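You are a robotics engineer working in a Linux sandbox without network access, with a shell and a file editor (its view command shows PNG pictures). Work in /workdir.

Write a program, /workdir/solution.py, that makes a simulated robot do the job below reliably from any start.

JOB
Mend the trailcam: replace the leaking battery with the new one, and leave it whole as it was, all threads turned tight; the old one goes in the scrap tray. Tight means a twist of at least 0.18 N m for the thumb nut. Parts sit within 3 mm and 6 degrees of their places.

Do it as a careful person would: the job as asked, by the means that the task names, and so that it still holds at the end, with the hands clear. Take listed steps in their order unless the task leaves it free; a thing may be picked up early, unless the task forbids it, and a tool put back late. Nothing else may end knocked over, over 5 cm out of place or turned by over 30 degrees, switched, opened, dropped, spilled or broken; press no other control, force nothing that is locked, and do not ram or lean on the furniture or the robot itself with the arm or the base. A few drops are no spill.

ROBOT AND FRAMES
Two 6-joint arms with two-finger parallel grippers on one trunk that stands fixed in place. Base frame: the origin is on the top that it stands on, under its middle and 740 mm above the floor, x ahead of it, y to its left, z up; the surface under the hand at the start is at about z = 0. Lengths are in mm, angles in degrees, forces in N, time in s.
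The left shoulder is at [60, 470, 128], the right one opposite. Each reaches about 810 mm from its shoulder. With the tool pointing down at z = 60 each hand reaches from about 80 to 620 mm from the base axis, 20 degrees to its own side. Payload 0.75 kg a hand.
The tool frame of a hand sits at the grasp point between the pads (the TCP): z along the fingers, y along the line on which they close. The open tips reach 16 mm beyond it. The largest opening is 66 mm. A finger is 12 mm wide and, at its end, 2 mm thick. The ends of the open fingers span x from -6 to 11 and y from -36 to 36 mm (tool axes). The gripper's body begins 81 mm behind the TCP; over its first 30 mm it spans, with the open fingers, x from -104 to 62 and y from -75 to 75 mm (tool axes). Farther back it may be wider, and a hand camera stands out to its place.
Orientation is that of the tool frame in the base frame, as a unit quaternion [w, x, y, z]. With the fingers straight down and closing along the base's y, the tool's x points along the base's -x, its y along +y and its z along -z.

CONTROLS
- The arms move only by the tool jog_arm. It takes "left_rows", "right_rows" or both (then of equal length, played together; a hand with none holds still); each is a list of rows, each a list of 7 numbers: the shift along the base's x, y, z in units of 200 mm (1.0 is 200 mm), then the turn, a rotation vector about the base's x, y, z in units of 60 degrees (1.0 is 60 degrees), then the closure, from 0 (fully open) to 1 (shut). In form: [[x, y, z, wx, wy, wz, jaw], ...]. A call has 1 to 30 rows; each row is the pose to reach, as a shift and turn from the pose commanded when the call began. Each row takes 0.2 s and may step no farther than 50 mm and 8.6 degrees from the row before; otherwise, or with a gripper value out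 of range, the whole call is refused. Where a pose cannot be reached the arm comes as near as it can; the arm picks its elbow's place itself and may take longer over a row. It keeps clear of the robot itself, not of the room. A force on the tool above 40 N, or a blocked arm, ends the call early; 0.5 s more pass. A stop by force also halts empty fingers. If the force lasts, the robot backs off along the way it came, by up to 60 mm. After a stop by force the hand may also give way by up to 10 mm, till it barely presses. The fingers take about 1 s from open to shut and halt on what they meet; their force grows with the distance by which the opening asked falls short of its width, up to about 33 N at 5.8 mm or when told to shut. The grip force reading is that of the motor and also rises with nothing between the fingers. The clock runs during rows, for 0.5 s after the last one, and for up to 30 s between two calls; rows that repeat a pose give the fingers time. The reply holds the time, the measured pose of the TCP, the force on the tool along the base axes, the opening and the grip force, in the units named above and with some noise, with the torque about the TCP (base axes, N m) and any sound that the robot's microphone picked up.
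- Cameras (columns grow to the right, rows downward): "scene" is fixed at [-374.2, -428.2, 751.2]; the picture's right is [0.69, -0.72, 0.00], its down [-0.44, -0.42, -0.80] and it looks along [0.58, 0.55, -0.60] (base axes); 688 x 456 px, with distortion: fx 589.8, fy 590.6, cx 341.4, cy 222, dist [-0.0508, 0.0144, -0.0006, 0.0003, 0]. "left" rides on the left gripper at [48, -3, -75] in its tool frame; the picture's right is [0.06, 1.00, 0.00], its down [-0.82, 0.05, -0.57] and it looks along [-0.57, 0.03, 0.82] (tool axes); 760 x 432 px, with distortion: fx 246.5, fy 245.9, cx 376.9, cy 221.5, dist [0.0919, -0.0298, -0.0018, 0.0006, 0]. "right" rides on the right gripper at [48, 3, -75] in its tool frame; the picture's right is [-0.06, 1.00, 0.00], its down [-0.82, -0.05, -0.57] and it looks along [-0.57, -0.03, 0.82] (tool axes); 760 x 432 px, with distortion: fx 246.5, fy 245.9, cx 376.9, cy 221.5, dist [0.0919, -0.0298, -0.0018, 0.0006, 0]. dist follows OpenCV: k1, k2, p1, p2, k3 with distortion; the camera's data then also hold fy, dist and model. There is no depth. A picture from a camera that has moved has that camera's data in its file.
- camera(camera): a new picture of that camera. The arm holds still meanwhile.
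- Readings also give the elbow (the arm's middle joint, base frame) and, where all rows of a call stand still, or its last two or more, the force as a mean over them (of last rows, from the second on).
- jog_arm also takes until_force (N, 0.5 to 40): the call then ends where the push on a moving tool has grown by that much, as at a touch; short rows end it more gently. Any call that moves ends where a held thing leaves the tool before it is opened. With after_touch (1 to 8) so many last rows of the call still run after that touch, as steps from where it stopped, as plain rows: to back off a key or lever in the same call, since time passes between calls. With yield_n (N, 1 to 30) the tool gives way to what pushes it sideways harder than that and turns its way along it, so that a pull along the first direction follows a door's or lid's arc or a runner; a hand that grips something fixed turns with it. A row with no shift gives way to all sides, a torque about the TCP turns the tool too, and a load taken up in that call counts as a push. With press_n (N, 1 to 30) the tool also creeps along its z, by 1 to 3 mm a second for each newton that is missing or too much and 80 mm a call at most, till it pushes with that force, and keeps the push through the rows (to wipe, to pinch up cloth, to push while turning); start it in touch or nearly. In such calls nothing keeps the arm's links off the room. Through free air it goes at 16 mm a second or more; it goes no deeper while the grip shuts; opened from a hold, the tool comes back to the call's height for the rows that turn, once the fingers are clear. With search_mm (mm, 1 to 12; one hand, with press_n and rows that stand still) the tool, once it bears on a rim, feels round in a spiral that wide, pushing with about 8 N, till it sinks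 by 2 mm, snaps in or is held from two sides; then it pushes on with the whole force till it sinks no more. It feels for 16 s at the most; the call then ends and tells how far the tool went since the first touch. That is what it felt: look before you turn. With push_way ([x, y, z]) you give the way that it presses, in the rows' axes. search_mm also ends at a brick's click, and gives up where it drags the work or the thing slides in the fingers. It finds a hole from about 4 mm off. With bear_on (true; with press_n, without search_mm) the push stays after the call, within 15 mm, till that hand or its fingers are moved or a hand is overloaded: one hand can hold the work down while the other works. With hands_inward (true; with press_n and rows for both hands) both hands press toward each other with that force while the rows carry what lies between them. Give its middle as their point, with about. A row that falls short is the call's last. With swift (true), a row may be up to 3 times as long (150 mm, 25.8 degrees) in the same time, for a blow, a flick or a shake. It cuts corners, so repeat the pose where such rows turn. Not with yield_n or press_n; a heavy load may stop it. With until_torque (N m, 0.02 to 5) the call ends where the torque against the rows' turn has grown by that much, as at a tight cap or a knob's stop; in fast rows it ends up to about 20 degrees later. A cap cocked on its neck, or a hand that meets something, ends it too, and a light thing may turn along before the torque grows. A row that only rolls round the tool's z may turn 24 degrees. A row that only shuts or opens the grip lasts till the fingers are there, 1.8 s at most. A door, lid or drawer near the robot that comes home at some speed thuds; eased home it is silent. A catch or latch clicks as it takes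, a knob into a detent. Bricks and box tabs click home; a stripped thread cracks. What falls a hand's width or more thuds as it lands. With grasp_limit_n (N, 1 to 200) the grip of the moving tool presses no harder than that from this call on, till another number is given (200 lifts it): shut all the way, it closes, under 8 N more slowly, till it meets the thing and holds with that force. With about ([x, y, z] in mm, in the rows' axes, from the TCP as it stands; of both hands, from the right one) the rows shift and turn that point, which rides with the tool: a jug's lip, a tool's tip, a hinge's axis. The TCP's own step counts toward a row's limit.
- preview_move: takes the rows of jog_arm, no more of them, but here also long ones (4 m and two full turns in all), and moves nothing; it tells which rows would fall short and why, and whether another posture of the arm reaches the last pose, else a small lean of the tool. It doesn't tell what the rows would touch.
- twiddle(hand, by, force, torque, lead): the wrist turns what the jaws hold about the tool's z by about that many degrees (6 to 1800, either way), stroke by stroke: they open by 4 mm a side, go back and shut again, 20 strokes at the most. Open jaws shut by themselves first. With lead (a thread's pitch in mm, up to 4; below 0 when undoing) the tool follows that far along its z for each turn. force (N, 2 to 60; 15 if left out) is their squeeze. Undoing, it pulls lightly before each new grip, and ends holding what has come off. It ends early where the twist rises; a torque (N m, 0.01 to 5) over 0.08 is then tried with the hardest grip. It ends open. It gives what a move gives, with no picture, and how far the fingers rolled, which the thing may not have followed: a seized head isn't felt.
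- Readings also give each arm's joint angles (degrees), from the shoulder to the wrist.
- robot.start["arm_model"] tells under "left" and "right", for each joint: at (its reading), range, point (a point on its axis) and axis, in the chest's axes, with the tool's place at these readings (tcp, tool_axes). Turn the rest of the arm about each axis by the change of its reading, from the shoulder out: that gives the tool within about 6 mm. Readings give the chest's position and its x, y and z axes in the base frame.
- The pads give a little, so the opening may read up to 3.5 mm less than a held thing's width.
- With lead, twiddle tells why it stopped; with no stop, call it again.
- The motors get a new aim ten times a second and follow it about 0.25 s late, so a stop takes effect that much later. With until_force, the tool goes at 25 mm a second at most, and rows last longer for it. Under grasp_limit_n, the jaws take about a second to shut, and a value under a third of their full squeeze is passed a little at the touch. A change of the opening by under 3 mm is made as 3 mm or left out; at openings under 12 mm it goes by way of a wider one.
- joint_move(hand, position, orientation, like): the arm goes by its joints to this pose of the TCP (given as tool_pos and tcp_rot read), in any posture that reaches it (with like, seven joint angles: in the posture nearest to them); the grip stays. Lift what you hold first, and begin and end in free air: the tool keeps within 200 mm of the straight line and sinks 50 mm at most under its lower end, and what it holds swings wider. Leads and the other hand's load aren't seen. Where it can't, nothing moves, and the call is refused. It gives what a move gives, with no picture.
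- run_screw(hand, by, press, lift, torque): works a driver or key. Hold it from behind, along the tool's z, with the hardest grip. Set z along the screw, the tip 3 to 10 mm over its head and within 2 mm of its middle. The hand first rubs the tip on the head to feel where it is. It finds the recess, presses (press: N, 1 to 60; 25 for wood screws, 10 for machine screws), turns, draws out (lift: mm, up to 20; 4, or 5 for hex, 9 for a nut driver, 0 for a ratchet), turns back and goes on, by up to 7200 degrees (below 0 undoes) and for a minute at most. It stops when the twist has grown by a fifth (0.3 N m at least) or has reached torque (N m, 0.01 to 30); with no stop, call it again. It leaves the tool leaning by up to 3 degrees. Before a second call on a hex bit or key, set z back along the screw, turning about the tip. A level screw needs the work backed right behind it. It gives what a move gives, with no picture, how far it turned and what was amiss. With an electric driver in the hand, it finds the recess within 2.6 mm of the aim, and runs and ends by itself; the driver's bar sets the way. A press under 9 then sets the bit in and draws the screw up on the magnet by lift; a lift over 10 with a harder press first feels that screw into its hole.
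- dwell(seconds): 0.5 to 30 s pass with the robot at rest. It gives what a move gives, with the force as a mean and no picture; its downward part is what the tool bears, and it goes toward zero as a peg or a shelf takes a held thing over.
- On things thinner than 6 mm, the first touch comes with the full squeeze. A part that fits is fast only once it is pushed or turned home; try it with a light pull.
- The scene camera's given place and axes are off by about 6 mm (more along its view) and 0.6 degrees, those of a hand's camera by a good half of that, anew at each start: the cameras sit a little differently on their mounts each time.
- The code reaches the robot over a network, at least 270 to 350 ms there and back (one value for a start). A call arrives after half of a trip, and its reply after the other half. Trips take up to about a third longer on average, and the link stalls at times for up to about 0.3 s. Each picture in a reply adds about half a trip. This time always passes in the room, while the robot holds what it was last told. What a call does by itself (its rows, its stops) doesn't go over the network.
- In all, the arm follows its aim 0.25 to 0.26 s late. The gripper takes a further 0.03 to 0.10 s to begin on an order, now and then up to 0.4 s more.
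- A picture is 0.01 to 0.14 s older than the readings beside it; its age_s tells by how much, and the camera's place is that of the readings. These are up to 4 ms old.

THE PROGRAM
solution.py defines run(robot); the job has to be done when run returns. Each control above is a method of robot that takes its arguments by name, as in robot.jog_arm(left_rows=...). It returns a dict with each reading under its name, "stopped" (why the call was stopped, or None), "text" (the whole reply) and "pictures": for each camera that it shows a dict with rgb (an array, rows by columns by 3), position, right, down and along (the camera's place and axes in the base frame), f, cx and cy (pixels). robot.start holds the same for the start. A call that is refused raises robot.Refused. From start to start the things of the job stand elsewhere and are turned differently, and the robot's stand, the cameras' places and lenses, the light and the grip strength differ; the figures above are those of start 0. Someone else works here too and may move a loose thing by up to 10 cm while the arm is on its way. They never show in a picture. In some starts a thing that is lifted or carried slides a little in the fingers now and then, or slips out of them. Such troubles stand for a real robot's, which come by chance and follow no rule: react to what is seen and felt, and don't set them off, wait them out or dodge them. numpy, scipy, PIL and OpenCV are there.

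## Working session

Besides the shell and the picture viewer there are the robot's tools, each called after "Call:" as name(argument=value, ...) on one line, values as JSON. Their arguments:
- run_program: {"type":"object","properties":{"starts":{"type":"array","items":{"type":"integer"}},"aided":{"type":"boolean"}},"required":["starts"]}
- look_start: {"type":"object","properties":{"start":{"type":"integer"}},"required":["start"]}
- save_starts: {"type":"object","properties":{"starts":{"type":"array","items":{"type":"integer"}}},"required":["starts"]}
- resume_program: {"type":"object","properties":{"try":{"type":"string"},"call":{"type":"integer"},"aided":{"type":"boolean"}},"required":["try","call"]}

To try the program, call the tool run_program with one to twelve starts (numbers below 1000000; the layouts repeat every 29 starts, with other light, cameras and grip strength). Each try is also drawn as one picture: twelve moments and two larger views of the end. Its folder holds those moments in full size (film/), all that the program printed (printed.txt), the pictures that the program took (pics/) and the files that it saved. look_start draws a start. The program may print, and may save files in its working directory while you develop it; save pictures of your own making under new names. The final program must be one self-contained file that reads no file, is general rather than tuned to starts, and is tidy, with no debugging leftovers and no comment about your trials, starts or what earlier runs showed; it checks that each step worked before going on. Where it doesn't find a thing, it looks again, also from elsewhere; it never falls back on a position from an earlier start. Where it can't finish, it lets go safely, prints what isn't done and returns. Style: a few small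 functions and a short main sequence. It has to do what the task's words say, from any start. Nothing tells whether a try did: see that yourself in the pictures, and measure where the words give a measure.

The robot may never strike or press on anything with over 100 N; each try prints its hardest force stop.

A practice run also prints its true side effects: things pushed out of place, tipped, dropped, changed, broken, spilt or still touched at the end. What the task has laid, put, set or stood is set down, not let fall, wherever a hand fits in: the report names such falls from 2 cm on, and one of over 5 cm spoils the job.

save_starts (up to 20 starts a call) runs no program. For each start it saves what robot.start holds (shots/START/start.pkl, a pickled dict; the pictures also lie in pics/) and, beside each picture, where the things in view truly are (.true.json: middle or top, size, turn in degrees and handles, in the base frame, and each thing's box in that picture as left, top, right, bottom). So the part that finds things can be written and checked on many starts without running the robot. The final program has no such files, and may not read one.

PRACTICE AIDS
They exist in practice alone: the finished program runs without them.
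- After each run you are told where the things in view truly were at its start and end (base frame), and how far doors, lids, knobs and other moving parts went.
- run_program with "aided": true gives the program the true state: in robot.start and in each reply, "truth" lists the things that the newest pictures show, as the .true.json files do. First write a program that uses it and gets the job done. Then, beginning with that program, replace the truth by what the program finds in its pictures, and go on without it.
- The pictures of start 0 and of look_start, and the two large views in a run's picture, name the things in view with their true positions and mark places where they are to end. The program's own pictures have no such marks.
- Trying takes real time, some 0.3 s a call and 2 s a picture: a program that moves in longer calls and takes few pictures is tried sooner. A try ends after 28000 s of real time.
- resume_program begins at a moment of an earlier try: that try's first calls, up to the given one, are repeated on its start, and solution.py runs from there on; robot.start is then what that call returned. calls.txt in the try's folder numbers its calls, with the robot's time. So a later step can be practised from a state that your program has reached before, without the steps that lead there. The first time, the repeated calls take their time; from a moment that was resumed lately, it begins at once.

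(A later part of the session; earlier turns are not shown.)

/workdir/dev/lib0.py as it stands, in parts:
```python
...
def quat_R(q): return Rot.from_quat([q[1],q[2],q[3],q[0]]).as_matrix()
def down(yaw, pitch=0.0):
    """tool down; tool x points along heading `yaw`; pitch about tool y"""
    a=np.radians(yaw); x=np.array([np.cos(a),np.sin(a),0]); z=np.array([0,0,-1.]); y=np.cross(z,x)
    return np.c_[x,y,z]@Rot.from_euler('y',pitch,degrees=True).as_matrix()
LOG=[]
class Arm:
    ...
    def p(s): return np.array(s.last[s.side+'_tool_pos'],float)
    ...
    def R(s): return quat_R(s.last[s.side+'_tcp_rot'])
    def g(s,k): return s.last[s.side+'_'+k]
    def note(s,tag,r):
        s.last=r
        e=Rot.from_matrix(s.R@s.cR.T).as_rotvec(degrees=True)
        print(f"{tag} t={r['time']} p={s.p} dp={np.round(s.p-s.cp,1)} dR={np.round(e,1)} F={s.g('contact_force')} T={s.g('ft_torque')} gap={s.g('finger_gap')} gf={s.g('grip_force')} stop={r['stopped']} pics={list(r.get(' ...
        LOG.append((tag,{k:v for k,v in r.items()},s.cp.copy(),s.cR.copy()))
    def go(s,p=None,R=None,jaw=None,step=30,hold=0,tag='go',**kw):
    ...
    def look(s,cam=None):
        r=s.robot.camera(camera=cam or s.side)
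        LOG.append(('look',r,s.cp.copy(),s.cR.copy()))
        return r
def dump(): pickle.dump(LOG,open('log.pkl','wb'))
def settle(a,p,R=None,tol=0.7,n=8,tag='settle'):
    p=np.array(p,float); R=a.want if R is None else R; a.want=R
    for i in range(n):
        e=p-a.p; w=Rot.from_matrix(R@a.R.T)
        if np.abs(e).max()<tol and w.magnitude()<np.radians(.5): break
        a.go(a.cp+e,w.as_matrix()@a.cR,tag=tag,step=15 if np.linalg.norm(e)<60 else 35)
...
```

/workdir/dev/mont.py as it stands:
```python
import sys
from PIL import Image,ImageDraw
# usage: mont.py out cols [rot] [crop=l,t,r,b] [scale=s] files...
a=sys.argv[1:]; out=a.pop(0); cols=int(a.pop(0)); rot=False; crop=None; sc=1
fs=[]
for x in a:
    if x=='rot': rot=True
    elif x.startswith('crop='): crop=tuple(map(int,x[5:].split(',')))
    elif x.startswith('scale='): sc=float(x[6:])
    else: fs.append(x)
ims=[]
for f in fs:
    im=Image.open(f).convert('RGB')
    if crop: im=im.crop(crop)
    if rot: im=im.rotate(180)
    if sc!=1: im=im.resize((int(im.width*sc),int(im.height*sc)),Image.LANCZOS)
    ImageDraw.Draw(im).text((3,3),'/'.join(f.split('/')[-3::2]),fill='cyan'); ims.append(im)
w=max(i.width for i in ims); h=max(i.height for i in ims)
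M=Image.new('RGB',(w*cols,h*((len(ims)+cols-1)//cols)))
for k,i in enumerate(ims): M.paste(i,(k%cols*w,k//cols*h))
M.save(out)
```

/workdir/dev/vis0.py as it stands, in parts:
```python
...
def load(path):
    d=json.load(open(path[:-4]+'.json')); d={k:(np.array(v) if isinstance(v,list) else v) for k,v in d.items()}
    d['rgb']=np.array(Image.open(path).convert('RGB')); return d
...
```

View /workdir/pics/b.png

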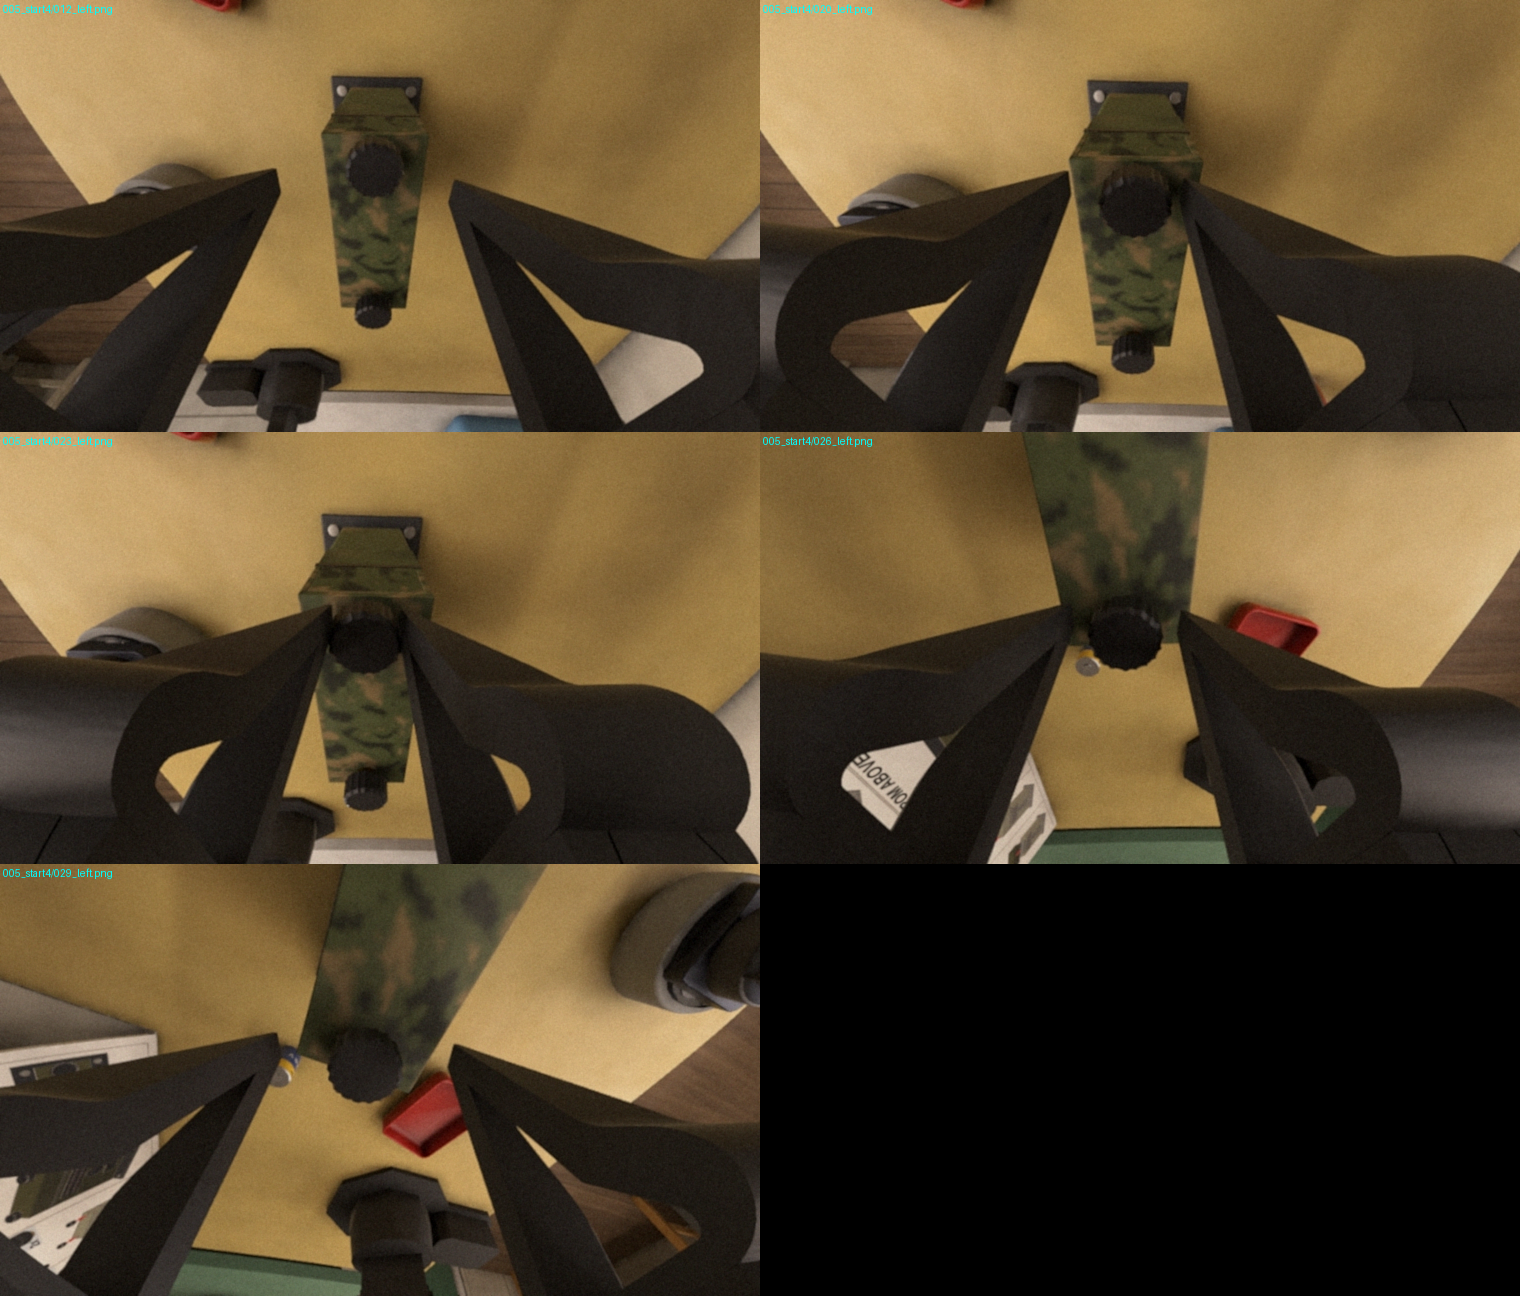

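```bash
cd /workdir; cat >> dev/lib0.py <<'EOF'
def roll(a,deg,dz=0.0,tag='roll',per=20,**kw):
    """roll about commanded tool z"""
    n=int(np.ceil(abs(deg)/per)); z=a.cR[:,2]
    rows=[[0,0,dz*k/n/200,*(z*deg*k/n/60),a.jaw] for k in range(1,n+1)]
    r=a.robot.jog_arm(**{a.side+'_rows':[[float(v) for v in x] for x in rows]},**kw)
    a.cp=a.cp+[0,0,dz]; a.cR=Rot.from_rotvec(z*np.radians(deg)).as_matrix()@a.cR
    a.note(tag+' j7=%.0f'%r[a.side+'_joint angles'][6],r); return r
def tr(r,*names):
    for t in r.get('truth',[]):
        if not names or any(n in t['name'] for n in names): print('    T',t['name'],t.get('centre',t.get('top')),t.get('size'),t.get('yaw'),t.get('tilt'),t.get('foot_top_z'))
def undo(a):
    for i in range(14):
        a.go(jaw=0.42,hold=0,tag='open')
        roll(a,a.g('joint angles')[6]+150)
        a.go(jaw=1,hold=0,tag='shut',grasp_limit_n=200)
        r=roll(a,-300)
        a.go(a.cp+[0,0,1.0]);
        z0=a.p[2]
        r=a.go(a.cp+[0,0,14],step=4,tag='pull'); tr(r,'nut')
        if a.p[2]-z0>5: return
        a.go(a.cp-[0,0,14],step=7)
EOF
cat dev/lib0.py > solution.py; cat >> solution.py <<'EOF'
def run(robot):
    a=Arm(robot,'left')
    try:
        a.go([240,170,300],down(90),hold=2)
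        settle(a,[241,129,215],down(90),n=2)
        a.go(jaw=0.35,hold=3)
        settle(a,[241,129,195],n=2);
        settle(a,[241,129,185],n=3)
        undo(a); a.look()
        settle(a,[241,129,215],a.cR,n=2); tr(a.look())
        a.look('scene')
    finally: dump()
EOF
```

```text
(no output)
```

Call:
run_program(starts=[4], aided=true)

```text
start 4: the program ran to its end; ended at 131 s after 68 calls; force stops 0; side effects: cam nut left is still touched; picture: runs/006_start4/film.png
truly, at the start (base frame, mm): new battery middle [290.0, 237.0, 25.0], turned -164.0 degrees; top cover middle [240.0, 70.0, 145.0], turned -90.0 degrees; thumb nut middle [240.0, 126.0, 174.0], turned -90.0 degrees; thumb nut middle [240.0, 14.0, 174.0], turned -90.0 degrees; cam scrap top [101.0, 249.0, 4.0], turned -108.0 degrees; leaflet middle [513.0, 471.0, 133.0], turned -91.0 degrees; mug middle [598.0, -443.0, 48.0], turned -60.0 degrees; scrap tray middle [101.0, 249.0, 13.0], turned -108.0 degrees
truly, at the end (base frame, mm): new battery middle [290.0, 237.0, 25.0], turned -164.0 degrees; contact bar middle [240.0, 70.0, 153.0], turned -90.0 degrees; top cover middle [240.0, 70.0, 145.0], turned -90.0 degrees; thumb nut middle [240.0, 124.0, 211.0], turned 128.0 degrees; thumb nut middle [240.0, 14.0, 174.0], turned -90.0 degrees; cam scrap top [101.0, 249.0, 4.0], turned -108.0 degrees; scrap tray middle [101.0, 249.0, 13.0], turned -108.0 degrees; mug middle [598.0, -443.0, 48.0], turned -60.0 degrees
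 stop=None pics=[]
pull t=112.2 p=[241.8 130.6 185.8] dp=[ -2.2   1.9 -17.8] dR=[ 2.9  0.9 -0.4] F=[-4.1, 5.8, -22.2] T=[-0.23, -0.17, -0.03] gap=25.3 gf=32.7 stop=None pics=[]
    T thumb nut [240.0, 126.0, 180.0] [27.0, 27.0, 18.0] -172.0 0 [171.0, 188.0]
    T thumb nut [240.0, 14.0, 174.0] [27.0, 27.0, 18.0] -90.0 0 [165.0, 182.0]
go t=113.5 p=[241.8 130.8 185.9] dp=[-2.2  2.1 -3.7] dR=[ 2.5  0.7 -0.4] F=[4.5, -7.5, 6.4] T=[0.37, 0.21, -0.04] gap=25.2 gf=32.8 stop=None pics=[]
open t=114.8 p=[242.3 129.5 185.6] dp=[-1.7  0.8 -4. ] dR=[ 2.1  0.6 -0.3] F=[4.4, -5.2, 1.8] T=[0.26, 0.0, -0.02] gap=38.2 gf=0.1 stop=None pics=[]
roll j7=-150 t=118.7 p=[242.1 131.4 184.4] dp=[-1.9  2.7 -5.2] dR=[1.8 1.3 0.6] F=[-3.1, 8.3, -4.6] T=[-0.28, -0.03, 0.03] gap=38.2 gf=0.0 stop=None pics=[]
shut t=120.0 p=[240.  129.4 185.7] dp=[-4.   0.7 -3.9] dR=[ 1.5  1.3 -0.2] F=[-3.6, 5.2, 0.1] T=[-0.28, -0.11, 0.04] gap=25.3 gf=32.8 stop=None pics=[]
roll j7=150 t=124.0 p=[241.6 130.8 186.6] dp=[-2.4  2.1 -3. ] dR=[ 1.6  0.1 -0.4] F=[-2.9, 5.5, 0.3] T=[-0.12, -0.14, -0.05] gap=25.3 gf=33.5 stop=None pics=[]
go t=125.0 p=[241.5 130.9 186.7] dp=[-2.5  2.2 -3.9] dR=[ 1.7  0.2 -0.2] F=[-4.1, 6.6, -1.7] T=[-0.25, -0.15, 0.01] gap=25.3 gf=32.8 stop=None pics=[]
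pull t=126.7 p=[241.8 130.7 198.4] dp=[-2.2  2.  -6.2] dR=[ 1.9  0.4 -0.2] F=[-3.2, 5.6, -5.1] T=[-0.22, -0.08, -0.03] gap=25.3 gf=33.2 stop=None pics=[]
    T thumb nut [240.0, 127.0, 192.0] [27.0, 27.0, 18.0] 128.0 1 [183.0, 201.0]
    T thumb nut [240.0, 14.0, 174.0] [27.0, 27.0, 18.0] -90.0 0 [165.0, 182.0]
settle t=128.6 p=[242.3 127.9 208.8] dp=[ -0.9   0.9 -12.4] dR=[ 2.9  0.6 -0.1] F=[0.4, -1.1, -6.6] T=[-0.16, -0.21, 0.01] gap=25.3 gf=33.1 stop=None pics=[]
settle t=129.7 p=[241.8 128.5 215.7] dp=[ -0.1   0.4 -11.7] dR=[ 3.   0.7 -0.2] F=[1.4, -2.6, -5.6] T=[-0.11, -0.2, 0.0] gap=25.3 gf=32.9 stop=None pics=[]
    T new battery [290.0, 237.0, 25.0] [26.0, 26.0, 50.0] -164.0 0 [0.0, 50.0]
    T contact bar [240.0, 70.0, 153.0] [126.0, 18.0, 12.0] -90.0 0 [147.0, 160.0]
    T top cover [240.0, 70.0, 145.0] [136.0, 52.0, 40.0] -90.0 0 [125.0, 165.0]
    T thumb nut [240.0, 124.0, 210.0] [27.0, 27.0, 18.0] 128.0 2 [201.0, 220.0]
    T thumb nut [240.0, 14.0, 174.0] [27.0, 27.0, 18.0] -90.0 0 [165.0, 182.0]
    T cam scrap [101.0, 249.0, 4.0] [104.0, 79.0] -108.0 None None
    T scrap tray [101.0, 249.0, 13.0] [110.0, 85.0, 25.0] -108.0 0 [0.0, 25.0]
    T mug [598.0, -443.0, 48.0] [112.0, 78.0, 95.0] -60.0 0 [0.0, 95.0]
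```

```bash
cd /workdir; cut -c1-170 $(ls -d runs/* | tail -1)/printed.txt | grep -v '14.0, 174' | head -60
```

```text
go t=3.7 p=[239.7 172.3 297.9] dp=[-0.3  2.3 -2.1] dR=[0.2 0.7 0.5] F=[-4.1, 7.9, -5.5] T=[0.27, 0.08, 0.07] gap=66.0 gf=0.0 stop=None pics=[]
settle t=5.2 p=[241.5 127.8 220.1] dp=[0.2 1.1 3. ] dR=[-0.4  0.6  0.1] F=[0.9, -1.2, 4.7] T=[0.15, 0.2, -0.03] gap=66.0 gf=0.1 stop=None pics=[]
settle t=6.3 p=[240.8 128.7 213.6] dp=[0.  0.8 1.6] dR=[-0.7  0.6 -0.2] F=[1.7, -0.8, 4.9] T=[0.22, 0.17, -0.02] gap=66.0 gf=0.0 stop=None pics=[]
go t=8.4 p=[240.5 129.  212.9] dp=[-0.3  1.1  0.9] dR=[-0.5  0.5 -0.2] F=[0.8, -0.2, 4.8] T=[0.08, 0.2, -0.02] gap=43.0 gf=0.0 stop=None pics=[]
settle t=9.7 p=[240.  129.2 196.6] dp=[-1.3  1.3  2.5] dR=[-0.6  0.2 -0.1] F=[1.0, -0.7, 4.7] T=[0.19, 0.18, 0.02] gap=43.0 gf=0.2 stop=None pics=[]
settle t=10.8 p=[240.2 128.6 193.4] dp=[-2.1  0.9  0.9] dR=[-0.2  0.2  0.1] F=[-0.6, 2.6, 2.2] T=[-0.08, -0.04, 0.0] gap=43.0 gf=0.1 stop=None pics=[]
settle t=11.9 p=[240.1 128.4 186.5] dp=[-3.   0.3  2.4] dR=[-0.1  0.2 -0.3] F=[0.5, -2.3, 4.5] T=[0.28, 0.01, 0.0] gap=43.0 gf=0.1 stop=None pics=[]
settle t=13.0 p=[241.6 128.6 184.9] dp=[-2.4 -0.1  2.3] dR=[-0.2  0.2 -0.5] F=[0.6, -1.8, 4.2] T=[0.29, 0.0, 0.0] gap=43.0 gf=0.1 stop=None pics=[]
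open t=14.2 p=[241.8 128.9 183.5] dp=[-2.2  0.2  0.9] dR=[-0.2  0.2 -0.3] F=[0.6, -2.1, 4.2] T=[0.3, -0.02, -0.03] gap=38.0 gf=0.0 stop=None pics=[]
roll j7=-149 t=16.5 p=[242.  131.6 180.9] dp=[-2.   2.9 -1.7] dR=[1.5 1.  0.4] F=[-3.9, 8.3, -2.9] T=[-0.02, 0.13, 0.04] gap=38.0 gf=0.2 stop=None pics=[]
shut t=17.8 p=[240.1 129.2 180.9] dp=[-3.9  0.5 -1.7] dR=[ 1.2  1.  -0.1] F=[-3.6, 6.3, 0.1] T=[-0.38, -0.1, 0.01] gap=25.7 gf=33.0 stop=None pics=[]
roll j7=150 t=21.7 p=[241.7 130.1 181.6] dp=[-2.3  1.4 -1. ] dR=[ 1.5  0.1 -1. ] F=[-4.0, 5.3, 0.1] T=[-0.22, -0.5, -0.07] gap=25.7 gf=33.2 stop=None pics=[]
go t=22.8 p=[241.7 130.1 181.6] dp=[-2.3  1.4 -2. ] dR=[ 1.6  0.1 -0.8] F=[-3.7, 6.8, 0.5] T=[-0.28, -0.42, -0.04] gap=25.7 gf=33.3 stop=None pics=[]
pull t=24.4 p=[241.7 129.8 181.9] dp=[ -2.3   1.1 -15.7] dR=[ 3.   0.8 -0.6] F=[-4.1, 8.8, -17.6] T=[-0.23, -0.32, -0.05] gap=25.7 gf=32.8 stop=None pics=[]
    T thumb nut [240.0, 126.0, 175.0] [27.0, 27.0, 18.0] -150.0 0 [166.0, 183.0]
go t=25.7 p=[241.8 130.  181.8] dp=[-2.2  1.3 -1.8] dR=[ 2.4  0.6 -0.5] F=[3.5, -5.8, 8.8] T=[0.37, 0.17, -0.08] gap=25.7 gf=32.6 stop=None pics=[]
open t=27.0 p=[242.6 128.3 180.6] dp=[-1.4 -0.4 -3. ] dR=[ 1.8  0.3 -0.3] F=[4.3, -7.7, 4.8] T=[0.31, 0.04, -0.07] gap=38.7 gf=0.2 stop=None pics=[]
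roll j7=-150 t=31.1 p=[242.5 131.6 181.6] dp=[-1.5  2.9 -2. ] dR=[1.4 1.1 0.5] F=[-3.9, 7.3, -3.0] T=[-0.07, 0.15, -0.04] gap=38.7 gf=0.0 stop=None pics=[]
shut t=32.6 p=[240.3 129.1 181.9] dp=[-3.7  0.4 -1.7] dR=[ 1.1  1.2 -0.2] F=[-4.9, 6.9, -0.2] T=[-0.44, -0.11, 0.01] gap=25.2 gf=32.8 stop=None pics=[]
roll j7=150 t=36.5 p=[241.8 129.8 182.5] dp=[-2.2  1.1 -1.1] dR=[ 1.5 -0.  -0.9] F=[-4.1, 6.7, -0.2] T=[-0.26, -0.34, -0.02] gap=25.2 gf=32.6 stop=None pics=[]
go t=37.6 p=[241.8 129.8 182.5] dp=[-2.2  1.1 -2.1] dR=[ 1.5 -0.  -0.7] F=[-4.7, 5.9, -0.1] T=[-0.26, -0.39, -0.05] gap=25.2 gf=32.5 stop=None pics=[]
pull t=39.3 p=[241.8 129.6 182.8] dp=[ -2.2   0.9 -15.8] dR=[ 2.8  0.8 -0.5] F=[-3.5, 7.4, -21.4] T=[-0.23, -0.3, -0.04] gap=25.2 gf=33.4 stop=None pics=[]
    T thumb nut [240.0, 126.0, 175.0] [27.0, 27.0, 18.0] 129.0 0 [167.0, 184.0]
go t=40.5 p=[241.9 129.7 182.8] dp=[-2.1  1.  -1.8] dR=[ 2.2  0.5 -0.4] F=[1.8, -5.4, 8.3] T=[0.42, 0.21, -0.04] gap=25.2 gf=32.7 stop=None pics=[]
open t=41.9 p=[242.8 128.6 182.6] dp=[-1.2 -0.1 -2. ] dR=[ 1.8  0.3 -0.3] F=[1.9, -3.6, 1.5] T=[0.19, 0.27, 0.04] gap=38.2 gf=0.0 stop=None pics=[]
roll j7=-150 t=46.0 p=[242.6 131.8 181.9] dp=[-1.4  3.1 -2.7] dR=[1.5 1.1 0.4] F=[-2.6, 6.4, -2.4] T=[-0.02, 0.03, 0.07] gap=38.2 gf=0.0 stop=None pics=[]
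shut t=47.5 p=[239.8 129.5 182. ] dp=[-4.2  0.8 -2.6] dR=[ 1.4  1.1 -0.2] F=[-3.2, 5.0, -0.2] T=[-0.44, -0.08, -0.03] gap=25.5 gf=33.0 stop=None pics=[]
roll j7=150 t=51.4 p=[241.8 130.3 182.7] dp=[-2.2  1.6 -1.9] dR=[ 1.5  0.2 -0.5] F=[-4.8, 8.2, -0.5] T=[-0.26, -0.35, -0.07] gap=25.5 gf=33.0 stop=None pics=[]
go t=52.5 p=[241.9 130.3 182.7] dp=[-2.1  1.6 -2.9] dR=[ 1.6  0.1 -0.4] F=[-1.0, 2.5, 0.6] T=[-0.1, -0.25, -0.07] gap=25.5 gf=32.8 stop=None pics=[]
pull t=54.2 p=[241.7 130.3 183.5] dp=[ -2.3   1.6 -16.1] dR=[ 2.8  0.8 -0.3] F=[-3.4, 6.9, -20.3] T=[-0.25, -0.07, -0.04] gap=25.5 gf=32.5 stop=None pics=[]
    T thumb nut [240.0, 126.0, 176.0] [27.0, 27.0, 18.0] 65.0 0 [167.0, 185.0]
go t=55.4 p=[241.8 130.4 183.6] dp=[-2.2  1.7 -2. ] dR=[ 2.4  0.6 -0.2] F=[2.6, -5.2, 5.7] T=[0.4, 0.24, -0.06] gap=25.4 gf=33.0 stop=None pics=[]
open t=56.7 p=[242.7 128.6 183.4] dp=[-1.3 -0.1 -2.2] dR=[ 1.9  0.4 -0.2] F=[2.3, -5.8, 2.8] T=[0.28, 0.0, 0.0] gap=38.4 gf=0.0 stop=None pics=[]
roll j7=-150 t=60.6 p=[242.8 130.8 181.9] dp=[-1.2  2.1 -3.7] dR=[1.4 1.  0.4] F=[-3.5, 8.2, -4.9] T=[-0.19, -0.06, 0.01] gap=38.4 gf=0.0 stop=None pics=[]
shut t=61.9 p=[240.5 129.1 182.2] dp=[-3.5  0.4 -3.4] dR=[ 1.2  1.1 -0.2] F=[-4.2, 5.7, 0.0] T=[-0.26, -0.1, 0.05] gap=25.4 gf=33.2 stop=None pics=[]
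roll j7=150 t=65.8 p=[241.8 129.5 182.9] dp=[-2.2  0.8 -2.7] dR=[ 1.3  0.1 -0.6] F=[-3.7, 6.1, -0.1] T=[-0.32, -0.29, -0.07] gap=25.4 gf=33.0 stop=None pics=[]
go t=66.8 p=[241.8 129.4 182.9] dp=[-2.2  0.7 -3.7] dR=[ 1.5  0.2 -0.6] F=[-4.4, 6.8, -1.0] T=[-0.31, -0.26, -0.02] gap=25.4 gf=32.9 stop=None pics=[]
pull t=68.5 p=[241.9 129.3 183.3] dp=[ -2.1   0.6 -17.3] dR=[ 2.9  0.9 -0.6] F=[-4.0, 7.4, -22.2] T=[-0.29, -0.16, -0.06] gap=25.3 gf=33.4 stop=None pics=[]
    T thumb nut [240.0, 126.0, 177.0] [27.0, 27.0, 18.0] 6.0 0 [168.0, 186.0]
go t=69.8 p=[241.9 129.5 183.2] dp=[-2.1  0.8 -3.4] dR=[ 2.4  0.7 -0.5] F=[3.4, -7.6, 6.7] T=[0.31, 0.24, -0.03] gap=25.3 gf=33.0 stop=None pics=[]
open t=71.1 p=[243.  128.1 183. ] dp=[-1.  -0.6 -3.6] dR=[ 1.9  0.4 -0.4] F=[3.8, -8.0, 3.6] T=[0.3, 0.02, -0.04] gap=38.3 gf=0.0 stop=None pics=[]
roll j7=-150 t=75.0 p=[242.5 131.4 182.9] dp=[-1.5  2.7 -3.7] dR=[1.4 1.  0.3] F=[-3.6, 6.8, -4.4] T=[-0.25, -0.02, 0.01] gap=38.3 gf=0.1 stop=None pics=[]
shut t=76.3 p=[240.  129.4 183.2] dp=[-4.   0.7 -3.4] dR=[ 1.3  1.2 -0.2] F=[-2.8, 3.6, 1.2] T=[-0.23, -0.09, 0.03] gap=25.5 gf=32.5 stop=None pics=[]
roll j7=150 t=80.2 p=[241.7 130.1 183.6] dp=[-2.3  1.4 -3. ] dR=[ 1.3  0.1 -0.7] F=[-2.5, 5.0, 0.1] T=[-0.36, -0.05, -0.06] gap=25.4 gf=32.9 stop=None pics=[]
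go t=81.2 p=[241.7 130.1 183.6] dp=[-2.3  1.4 -4. ] dR=[ 1.4  0.1 -0.7] F=[-3.9, 8.1, -0.9] T=[-0.39, -0.03, -0.06] gap=25.4 gf=32.5 stop=None pics=[]
pull t=82.9 p=[241.7 130.1 184.1] dp=[ -2.3   1.4 -17.5] dR=[ 2.6  0.8 -0.7] F=[-3.4, 6.5, -18.9] T=[-0.24, -0.16, 0.01] gap=25.4 gf=33.3 stop=None pics=[]
    T thumb nut [240.0, 126.0, 178.0] [27.0, 27.0, 18.0] -54.0 0 [169.0, 187.0]
go t=84.2 p=[241.8 130.3 184. ] dp=[-2.2  1.6 -3.6] dR=[ 2.3  0.4 -0.5] F=[3.3, -6.4, 6.8] T=[0.27, 0.26, -0.06] gap=25.3 gf=33.0 stop=None pics=[]
open t=85.9 p=[242.5 128.7 184. ] dp=[-1.5 -0.  -3.6] dR=[ 1.6  0.3 -0.4] F=[2.6, -7.1, 2.0] T=[0.33, 0.01, -0.04] gap=38.3 gf=0.2 stop=None pics=[]
roll j7=-150 t=89.8 p=[242.4 131.2 183.6] dp=[-1.6  2.5 -4. ] dR=[1.5 1.2 0.3] F=[-4.3, 6.8, -4.3] T=[-0.23, -0.06, 0.03] gap=38.3 gf=0.1 stop=None pics=[]
shut t=91.1 p=[239.9 129.4 184.3] dp=[-4.1  0.7 -3.3] dR=[ 1.3  1.4 -0.2] F=[-4.6, 3.8, -0.5] T=[-0.22, -0.09, 0.02] gap=25.4 gf=32.9 stop=None pics=[]
roll j7=150 t=95.0 p=[241.7 130.3 184.9] dp=[-2.3  1.6 -2.7] dR=[ 1.6  0.1 -0.5] F=[-5.6, 9.7, -0.2] T=[-0.32, -0.09, 0.0] gap=25.3 gf=32.2 stop=None pics=[]
go t=96.1 p=[241.7 130.3 184.9] dp=[-2.3  1.6 -3.7] dR=[ 1.7  0.2 -0.5] F=[-3.8, 6.3, 0.0] T=[-0.29, 0.03, -0.08] gap=25.3 gf=33.3 stop=None pics=[]
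pull t=97.8 p=[241.7 130.1 185.3] dp=[ -2.3   1.4 -17.3] dR=[ 3.1  0.9 -0.5] F=[-4.8, 7.5, -21.1] T=[-0.27, -0.16, -0.02] gap=25.3 gf=33.2 stop=None pics=[]
    T thumb nut [240.0, 126.0, 179.0] [27.0, 27.0, 18.0] -112.0 0 [170.0, 187.0]
go t=99.0 p=[241.8 130.3 185.2] dp=[-2.2  1.6 -3.4] dR=[ 2.4  0.6 -0.5] F=[2.0, -5.9, 7.7] T=[0.35, 0.22, -0.02] gap=25.3 gf=33.3 stop=None pics=[]
open t=100.3 p=[243.1 129.  185. ] dp=[-0.9  0.3 -3.6] dR=[ 1.9  0.4 -0.4] F=[3.7, -8.1, 3.7] T=[0.29, 0.0, -0.01] gap=38.3 gf=0.1 stop=None pics=[]
roll j7=-150 t=104.2 p=[242.4 131.2 183.3] dp=[-1.6  2.5 -5.3] dR=[1.8 1.3 0.5] F=[-4.1, 7.5, -5.9] T=[-0.26, -0.09, 0.06] gap=38.3 gf=0.1 stop=None pics=[]
shut t=105.5 p=[239.8 129.5 184.1] dp=[-4.2  0.8 -4.5] dR=[ 1.5  1.3 -0.3] F=[-4.5, 6.1, 0.0] T=[-0.23, -0.13, 0.0] gap=25.4 gf=33.0 stop=None pics=[]
roll j7=150 t=109.4 p=[241.8 130.4 184.8] dp=[-2.2  1.7 -3.8] dR=[ 1.8  0.3 -0.7] F=[-3.0, 6.8, -0.9] T=[-0.28, -0.21, -0.07] gap=25.3 gf=33.5 stop=None pics=[]
```

```bash
cd /workdir; P=runs/006_start4/pics; python3 dev/mont.py pics/b.png 2 crop=230,80,530,330 scale=2.5 $(ls $P/*left.png | tail -n +2)
cat > dev/kin.py <<'EOF'
import numpy as np
from scipy.spatial.transform import Rotation as Rot
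UP,BEND,FORE,HAND=305.85,np.arctan2(59.55,300),300.0,199.7
def Rz(a): c,s=np.cos(a),np.sin(a); return np.array([[c,-s,0],[s,c,0],[0,0,1]])
def Ry(a): c,s=np.cos(a),np.sin(a); return np.array([[c,0,s],[0,1,0],[-s,0,c]])
def fk(q,sh):
    H=Rz(q[0]); F=H@Ry(q[1]+q[2]); R=F@Rz(q[3])@Ry(q[4])@Rz(q[5])
    return sh+UP*(H@Ry(q[1]+BEND))[:,2]+FORE*F[:,2]+HAND*R[:,2],R
def ik(p,R,sh):
    w=p-HAND*R[:,2]-sh; h=np.arctan2(w[1],w[0]); d=np.linalg.norm(w)
    lean=np.arctan2(np.hypot(w[0],w[1]),w[2])
    a=np.arccos(np.clip((UP**2+d*d-FORE**2)/(2*UP*d),-1,1)); b=np.arccos(np.clip((FORE**2+d*d-UP**2)/(2*FORE*d),-1,1))
    M=(Rz(h)@Ry(lean+b)).T@R
    return np.array([h,lean-a-BEND,a+b+BEND,np.arctan2(M[1,2],M[0,2]),np.arccos(M[2,2]),np.arctan2(M[2,1],-M[2,0])])
SH={'left':np.array([60.,470,128]),'right':np.array([60.,-470,128])}
EOF
cat > dev/t2.py <<'EOF'
from kin import *; from lib0 import quat_R
import pickle
np.set_printoptions(precision=2,suppress=True,linewidth=200)
for s in range(0,29,4):
    d=pickle.load(open(f'../shots/{s}/start.pkl','rb'))
    for side in SH:
        m=d['arm_model'][side]; P=np.array(m['point'])
        print(s,side,np.degrees(ik(np.array(d[side+'_tool_pos']),quat_R(d[side+'_tcp_rot']),SH[side])),m['at'],P[1],d['chest position'],np.round([np.linalg.norm(P[3]-P[1]),np.linalg.norm(P[5]-P[3]),np.linalg.norm(P[5]-m['tcp'])],1))
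L=pickle.load(open('../runs/004_start4/log.pkl','rb'))
d=pickle.load(open(f'../shots/4/start.pkl','rb')); R0=quat_R(d['left_tcp_rot'])
prev=None
for tag,r,cp,cR in L[:45]:
    if tag=='look': continue
    q=ik(np.array(r['left_tool_pos']),quat_R(r['left_tcp_rot']),SH['left']); qc=ik(cp,cR,SH['left'])
    if prev is not None: print('dq',np.degrees(q-prev),'e',np.degrees(qc-q))
    prev=q
EOF
cd dev; python3 t2.py
```

```text
0 left [ -0.21 -19.11  90.68   0.12 109.    -0.29] [0.11, -19.11, 0.01, 90.68, -0.07, 109.09, 0.15] [ 60. 470.   0.] [0.1, 0.1, 128.0] [305.9 300.1 199.7]
0 right [ 49.65   6.18  61.81   0.15 112.73  49.37] [49.66, 6.22, 0.0, 61.78, 0.19, 112.79, 49.38] [  60. -470.    0.] [0.1, 0.1, 128.0] [305.9 300.  199.7]
4 left [-10.82 -12.29  82.99   0.1  110.03 -10.9 ] [10.75, -12.3, 0.01, 83.02, -0.03, 110.03, 10.76] [ 60. 470.   0.] [0.0, -0.0, 128.2] [305.9 300.  199.7]
4 right [  0.05 -19.08  90.82   0.12 108.83  -0.14] [0.07, -19.09, 0.0, 90.81, 0.1, 108.91, -0.18] [  60. -470.    0.] [0.0, -0.0, 128.2] [305.9 299.9 199.8]
8 left [-25.87 -13.17  83.84   0.06 110.   -25.85] [25.91, -13.17, 0.01, 83.84, -0.07, 110.03, 25.8] [ 60. 470.   0.] [-0.0, -0.1, 127.9] [305.9 300.  199.7]
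8 right [  0.12 -19.07  90.89  -0.12 108.87  -0.03] [0.11, -19.1, 0.0, 90.87, -0.11, 108.95, -0.03] [  60. -470.    0.] [-0.0, -0.1, 127.9] [305.9 300.1 199.8]
12 left [-35.53 -14.4   80.72   0.04 114.42 -35.4 ] [35.52, -14.43, 0.01, 80.76, 0.02, 114.41, 35.4] [ 60. 470.   0.] [-0.0, -0.1, 128.1] [305.9 300.  199.8]
12 right [  0.05 -19.11  90.8   -0.12 108.88   0.12] [0.05, -19.12, 0.0, 90.83, -0.1, 108.9, 0.03] [  60. -470.    0.] [-0.0, -0.1, 128.1] [305.9 300.  199.7]
16 left [-30.    -9.93  80.62   0.01 109.98 -29.88] [29.91, -9.92, 0.01, 80.64, 0.13, 110.0, 29.82] [ 60. 470.   0.] [-0.0, -0.1, 127.9] [305.9 300.  199.7]
16 right [  0.12 -19.12  90.88   0.   108.93  -0.11] [0.07, -19.12, 0.0, 90.9, -0.01, 108.94, -0.19] [  60. -470.    0.] [-0.0, -0.1, 127.9] [305.9 299.9 199.7]
20 left [-26.08 -10.26  73.59   0.12 117.24 -26.02] [26.07, -10.15, 0.01, 73.5, -0.09, 117.35, 25.96] [ 60. 470.   0.] [-0.0, -0.1, 128.0] [305.9 300.  199.7]
20 right [  0.05 -19.1   90.83  -0.12 108.84  -0.11] [0.01, -19.08, 0.0, 90.85, -0.09, 108.91, -0.13] [  60. -470.    0.] [-0.0, -0.1, 128.0] [305.9 300.1 199.8]
24 left [-36.4   -9.93  80.7    0.03 109.96 -36.16] [36.36, -9.88, 0.01, 80.65, 0.03, 110.02, 36.08] [ 60. 470.   0.] [0.2, -0.1, 127.9] [305.9 300.  199.7]
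24 right [  0.05 -19.16  90.91  -0.12 108.83  -0.11] [0.02, -19.11, 0.0, 90.85, -0.07, 108.92, -0.15] [  60. -470.    0.] [0.2, -0.1, 127.9] [305.9 300.  199.7]
28 left [-21.84 -22.79  92.27   0.11 111.18 -21.79] [21.72, -22.68, 0.01, 92.14, -0.06, 111.29, 21.62] [ 60. 470.   0.] [0.2, -0.1, 127.9] [305.9 300.  199.8]
28 right [  0.05 -19.13  90.96  -0.12 108.86  -0.11] [0.03, -19.08, 0.0, 90.91, -0.12, 108.97, -0.14] [  60. -470.    0.] [0.2, -0.1, 127.9] [305.9 300.  199.7]
dq [-13.86  11.88   4.18   5.18 -15.89 -15.28] e [-0.05  0.66  0.15 -0.04 -0.41 -0.21]
dq [ 28.28  -0.43   0.96 -11.05  -0.04  31.15] e [-0.49  1.08 -0.81  0.54 -0.37 -0.6 ]
dq [-33.66   3.02 -23.58   6.07  39.67 -35.05] e [-0.04  0.42 -0.5  -0.3   0.22 -0.23]
dq [-39.28  26.14 -24.89  -0.81  -0.53  50.33] e [-0.5   0.14 -0.58  0.51 -0.14 -0.3 ]
dq [-3.63  6.08  0.16 -0.06 -6.15 -3.17] e [-0.22  0.32 -0.81  0.57 -0.18 -0.47]
dq [ -3.44  10.88 -14.99   0.08   3.75  -3.63] e [-0.17  0.5  -1.32  0.49  0.51 -0.24]
dq [ -2.82  15.16 -24.64   0.02   9.61  -2.89] e [-0.04  0.72 -1.67  0.47  0.52 -0.04]
dq [  0.01  -2.41  15.2   -0.02 -11.81  -0.06] e [-0.05 -1.09 -0.72  0.49  0.41  0.02]
dq [  2.55 -12.25  18.99   0.    -6.86   2.61] e [ 0.08 -1.32 -0.23  0.49  0.26  0.1 ]
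dq [  3.66 -10.47  14.06  -0.07  -3.85   3.53] e [-0.18 -1.09 -0.15  0.56  0.22 -0.04]
dq [ 0.08  0.03 -0.04 -0.03  0.12  0.41] e [-0.13 -1.03 -0.23  0.59  0.12 -0.31]
dq [ 0.01 -0.06  0.08 -0.   -0.02 -0.15] e [-0.01 -0.88 -0.43  0.59  0.17 -0.03]
dq [ 0.14  0.03 -0.02  0.   -0.01  0.3 ] e [-0.02 -0.82 -0.52  0.59  0.2  -0.2 ]
dq [ 0.05 -0.1   0.09  0.14 -0.07  0.04] e [ 0.07 -0.63 -0.73  0.44  0.3  -0.11]
dq [ 0.26 -0.07  0.02 -0.07 -0.09  0.1 ] e [-0.06 -0.46 -0.87  0.52  0.41 -0.08]
dq [ 0.   -0.   -0.04  0.    0.04 -0.  ] e [-0.19 -0.55 -0.72  0.52  0.35 -0.21]
dq [ 0.   -0.   -0.02  0.    0.02 -0.  ] e [-0.32 -0.64 -0.58  0.52  0.3  -0.34]
dq [-0.01 -0.01 -0.02 -0.    0.03 -0.01] e [-0.44 -0.72 -0.44  0.52  0.24 -0.46]
dq [-0.1  -0.    0.01 -0.   -0.   -0.1 ] e [-0.47 -0.81 -0.33  0.52  0.22 -0.49]
dq [-0.21 -0.02  0.02 -0.   -0.01 -0.21] e [-0.4  -0.88 -0.23  0.52  0.2  -0.41]
dq [-0.07 -0.03  0.02 -0.    0.01 -0.07] e [-0.46 -0.95 -0.13  0.52  0.16 -0.47]
dq [-0.1  -0.03  0.02 -0.    0.01 -0.1 ] e [-0.48 -1.01 -0.04  0.52  0.12 -0.5 ]
dq [-0.19 -0.09  0.22  0.07  0.02 -0.19] e [-0.42 -1.   -0.14  0.45  0.08 -0.44]
dq [ 0.03 -0.15  0.1  -0.07 -0.09  0.03] e [-0.38 -1.02 -0.02  0.53  0.13 -0.4 ]
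dq [-0.02 -0.08  0.13  0.08  0.1  -0.02] e [-0.3  -1.11  0.07  0.45 -0.02 -0.31]
dq [-0.   -0.29  0.32 -0.   -0.03 -0.  ] e [-0.22 -0.99 -0.03  0.45 -0.04 -0.24]
dq [ 0.07 -0.15  0.21 -0.14  0.01  0.08] e [-0.23 -1.02 -0.02  0.59 -0.1  -0.25]
dq [-0.03 -0.19  0.15  0.07 -0.18 -0.04] e [-0.12 -0.99  0.04  0.53  0.03 -0.14]
dq [-0.01 -0.07  0.04 -0.    0.04 -0.01] e [-0.19 -0.75 -0.21  0.53  0.04 -0.2 ]
dq [ 0.01 -0.02  0.    0.    0.01  0.01] e [-0.26 -0.56 -0.43  0.53  0.08 -0.28]
dq [ 0.   -0.   -0.02  0.    0.02 -0.  ] e [-0.33 -0.39 -0.64  0.53  0.11 -0.35]
dq [-0.01  0.02 -0.06 -0.    0.04 -0.01] e [-0.39 -0.23 -0.8   0.53  0.11 -0.41]
dq [-0.01 -0.01 -0.28 -0.04  0.03 -0.01] e [-0.44 -0.05 -0.74  0.57  0.13 -0.46]
```

View /workdir/pics/b.png

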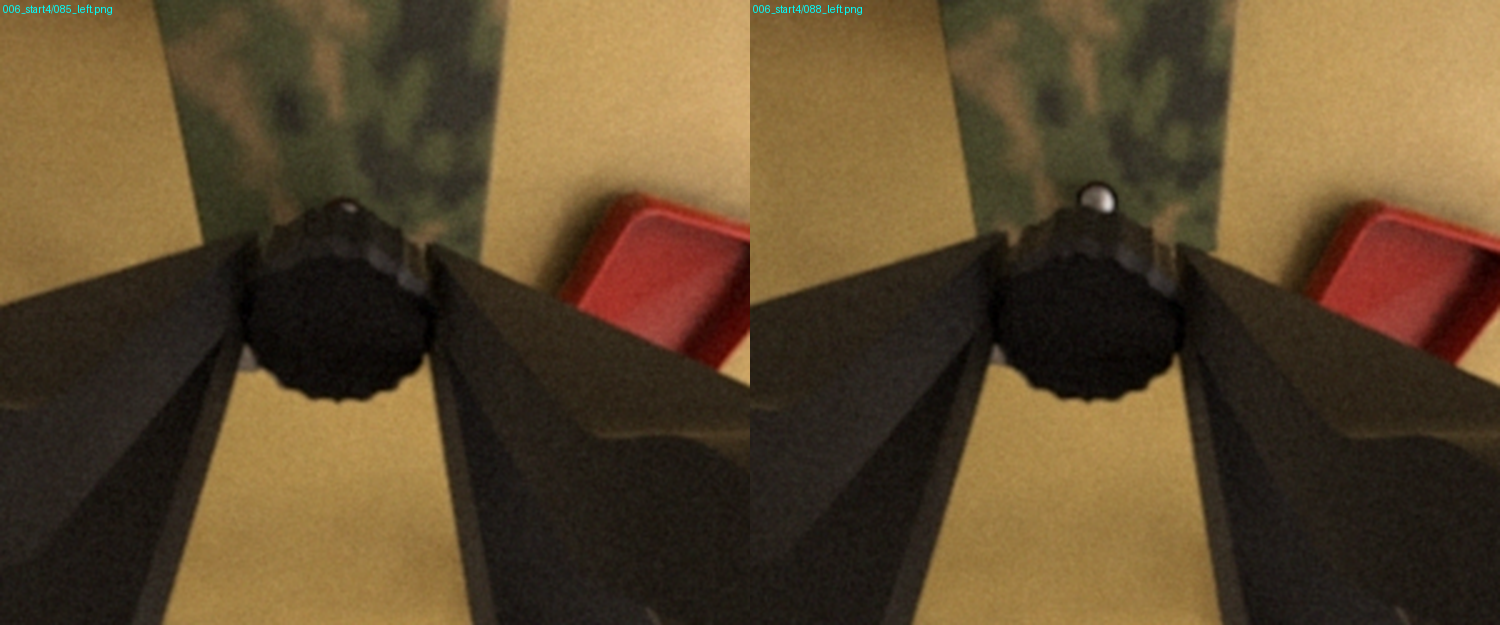

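```bash
cd /workdir; cat dev/lib0.py dev/kin.py > solution.py; cat >> solution.py <<'EOF'
def run(robot):
    C=np.array([t for t in robot.start['truth'] if t['name']=='top cover'][0]['centre']); C[2]=0
    side='left' if C[1]>0 else 'right'; sh=SH[side]
    a=Arm(robot,side); rng=np.random.default_rng(1)
    try:
        LOG.append(('start',{k:v for k,v in robot.start.items() if k!='pictures'},a.cp,a.cR))
        head=np.degrees(np.arctan2(*(C-sh)[1::-1]))
        p=C+[0,np.sign(sh[1])*100,330]; R=down(head+180); x,y,z,w=Rot.from_matrix(R).as_quat()
        r=robot.joint_move(hand=side,position=list(map(float,p)),orientation=[w,x,y,z]); a.cp=p; a.cR=R; a.note('jm',r)
        for i in range(26):
            yaw=head+180+[0,40,80,120,150,100,60,20,-20,-60,-100,-140,-150,-110,-70,-30,0,10,-10,30,-30,0,20,-20,0,0][i]
            R=down(yaw,rng.uniform(-8,8))@Rot.from_euler('x',rng.uniform(-6,6),degrees=True).as_matrix()
            back=rng.uniform(20,80) if i<16 else rng.uniform(60,220)
            p=C+down(yaw)[:,0]*back+[0,0,rng.uniform(225,290) if back<150 else rng.uniform(210,250)]
            while np.linalg.norm(p-HAND*R[:,2]-sh)>585: p=p-(p-sh)*0.02*[1,1,0]
            a.go(p,R,hold=1,tag='big'); a.look()
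            for k in range(2):
                a.go(a.cp+rng.normal(0,3,3),Rot.from_rotvec(rng.normal(0,.6,3),degrees=True).as_matrix()@a.cR,tag='small')
            if i%5==0: a.look()
    finally:
        dump()
EOF
```

```text
(no output)
```

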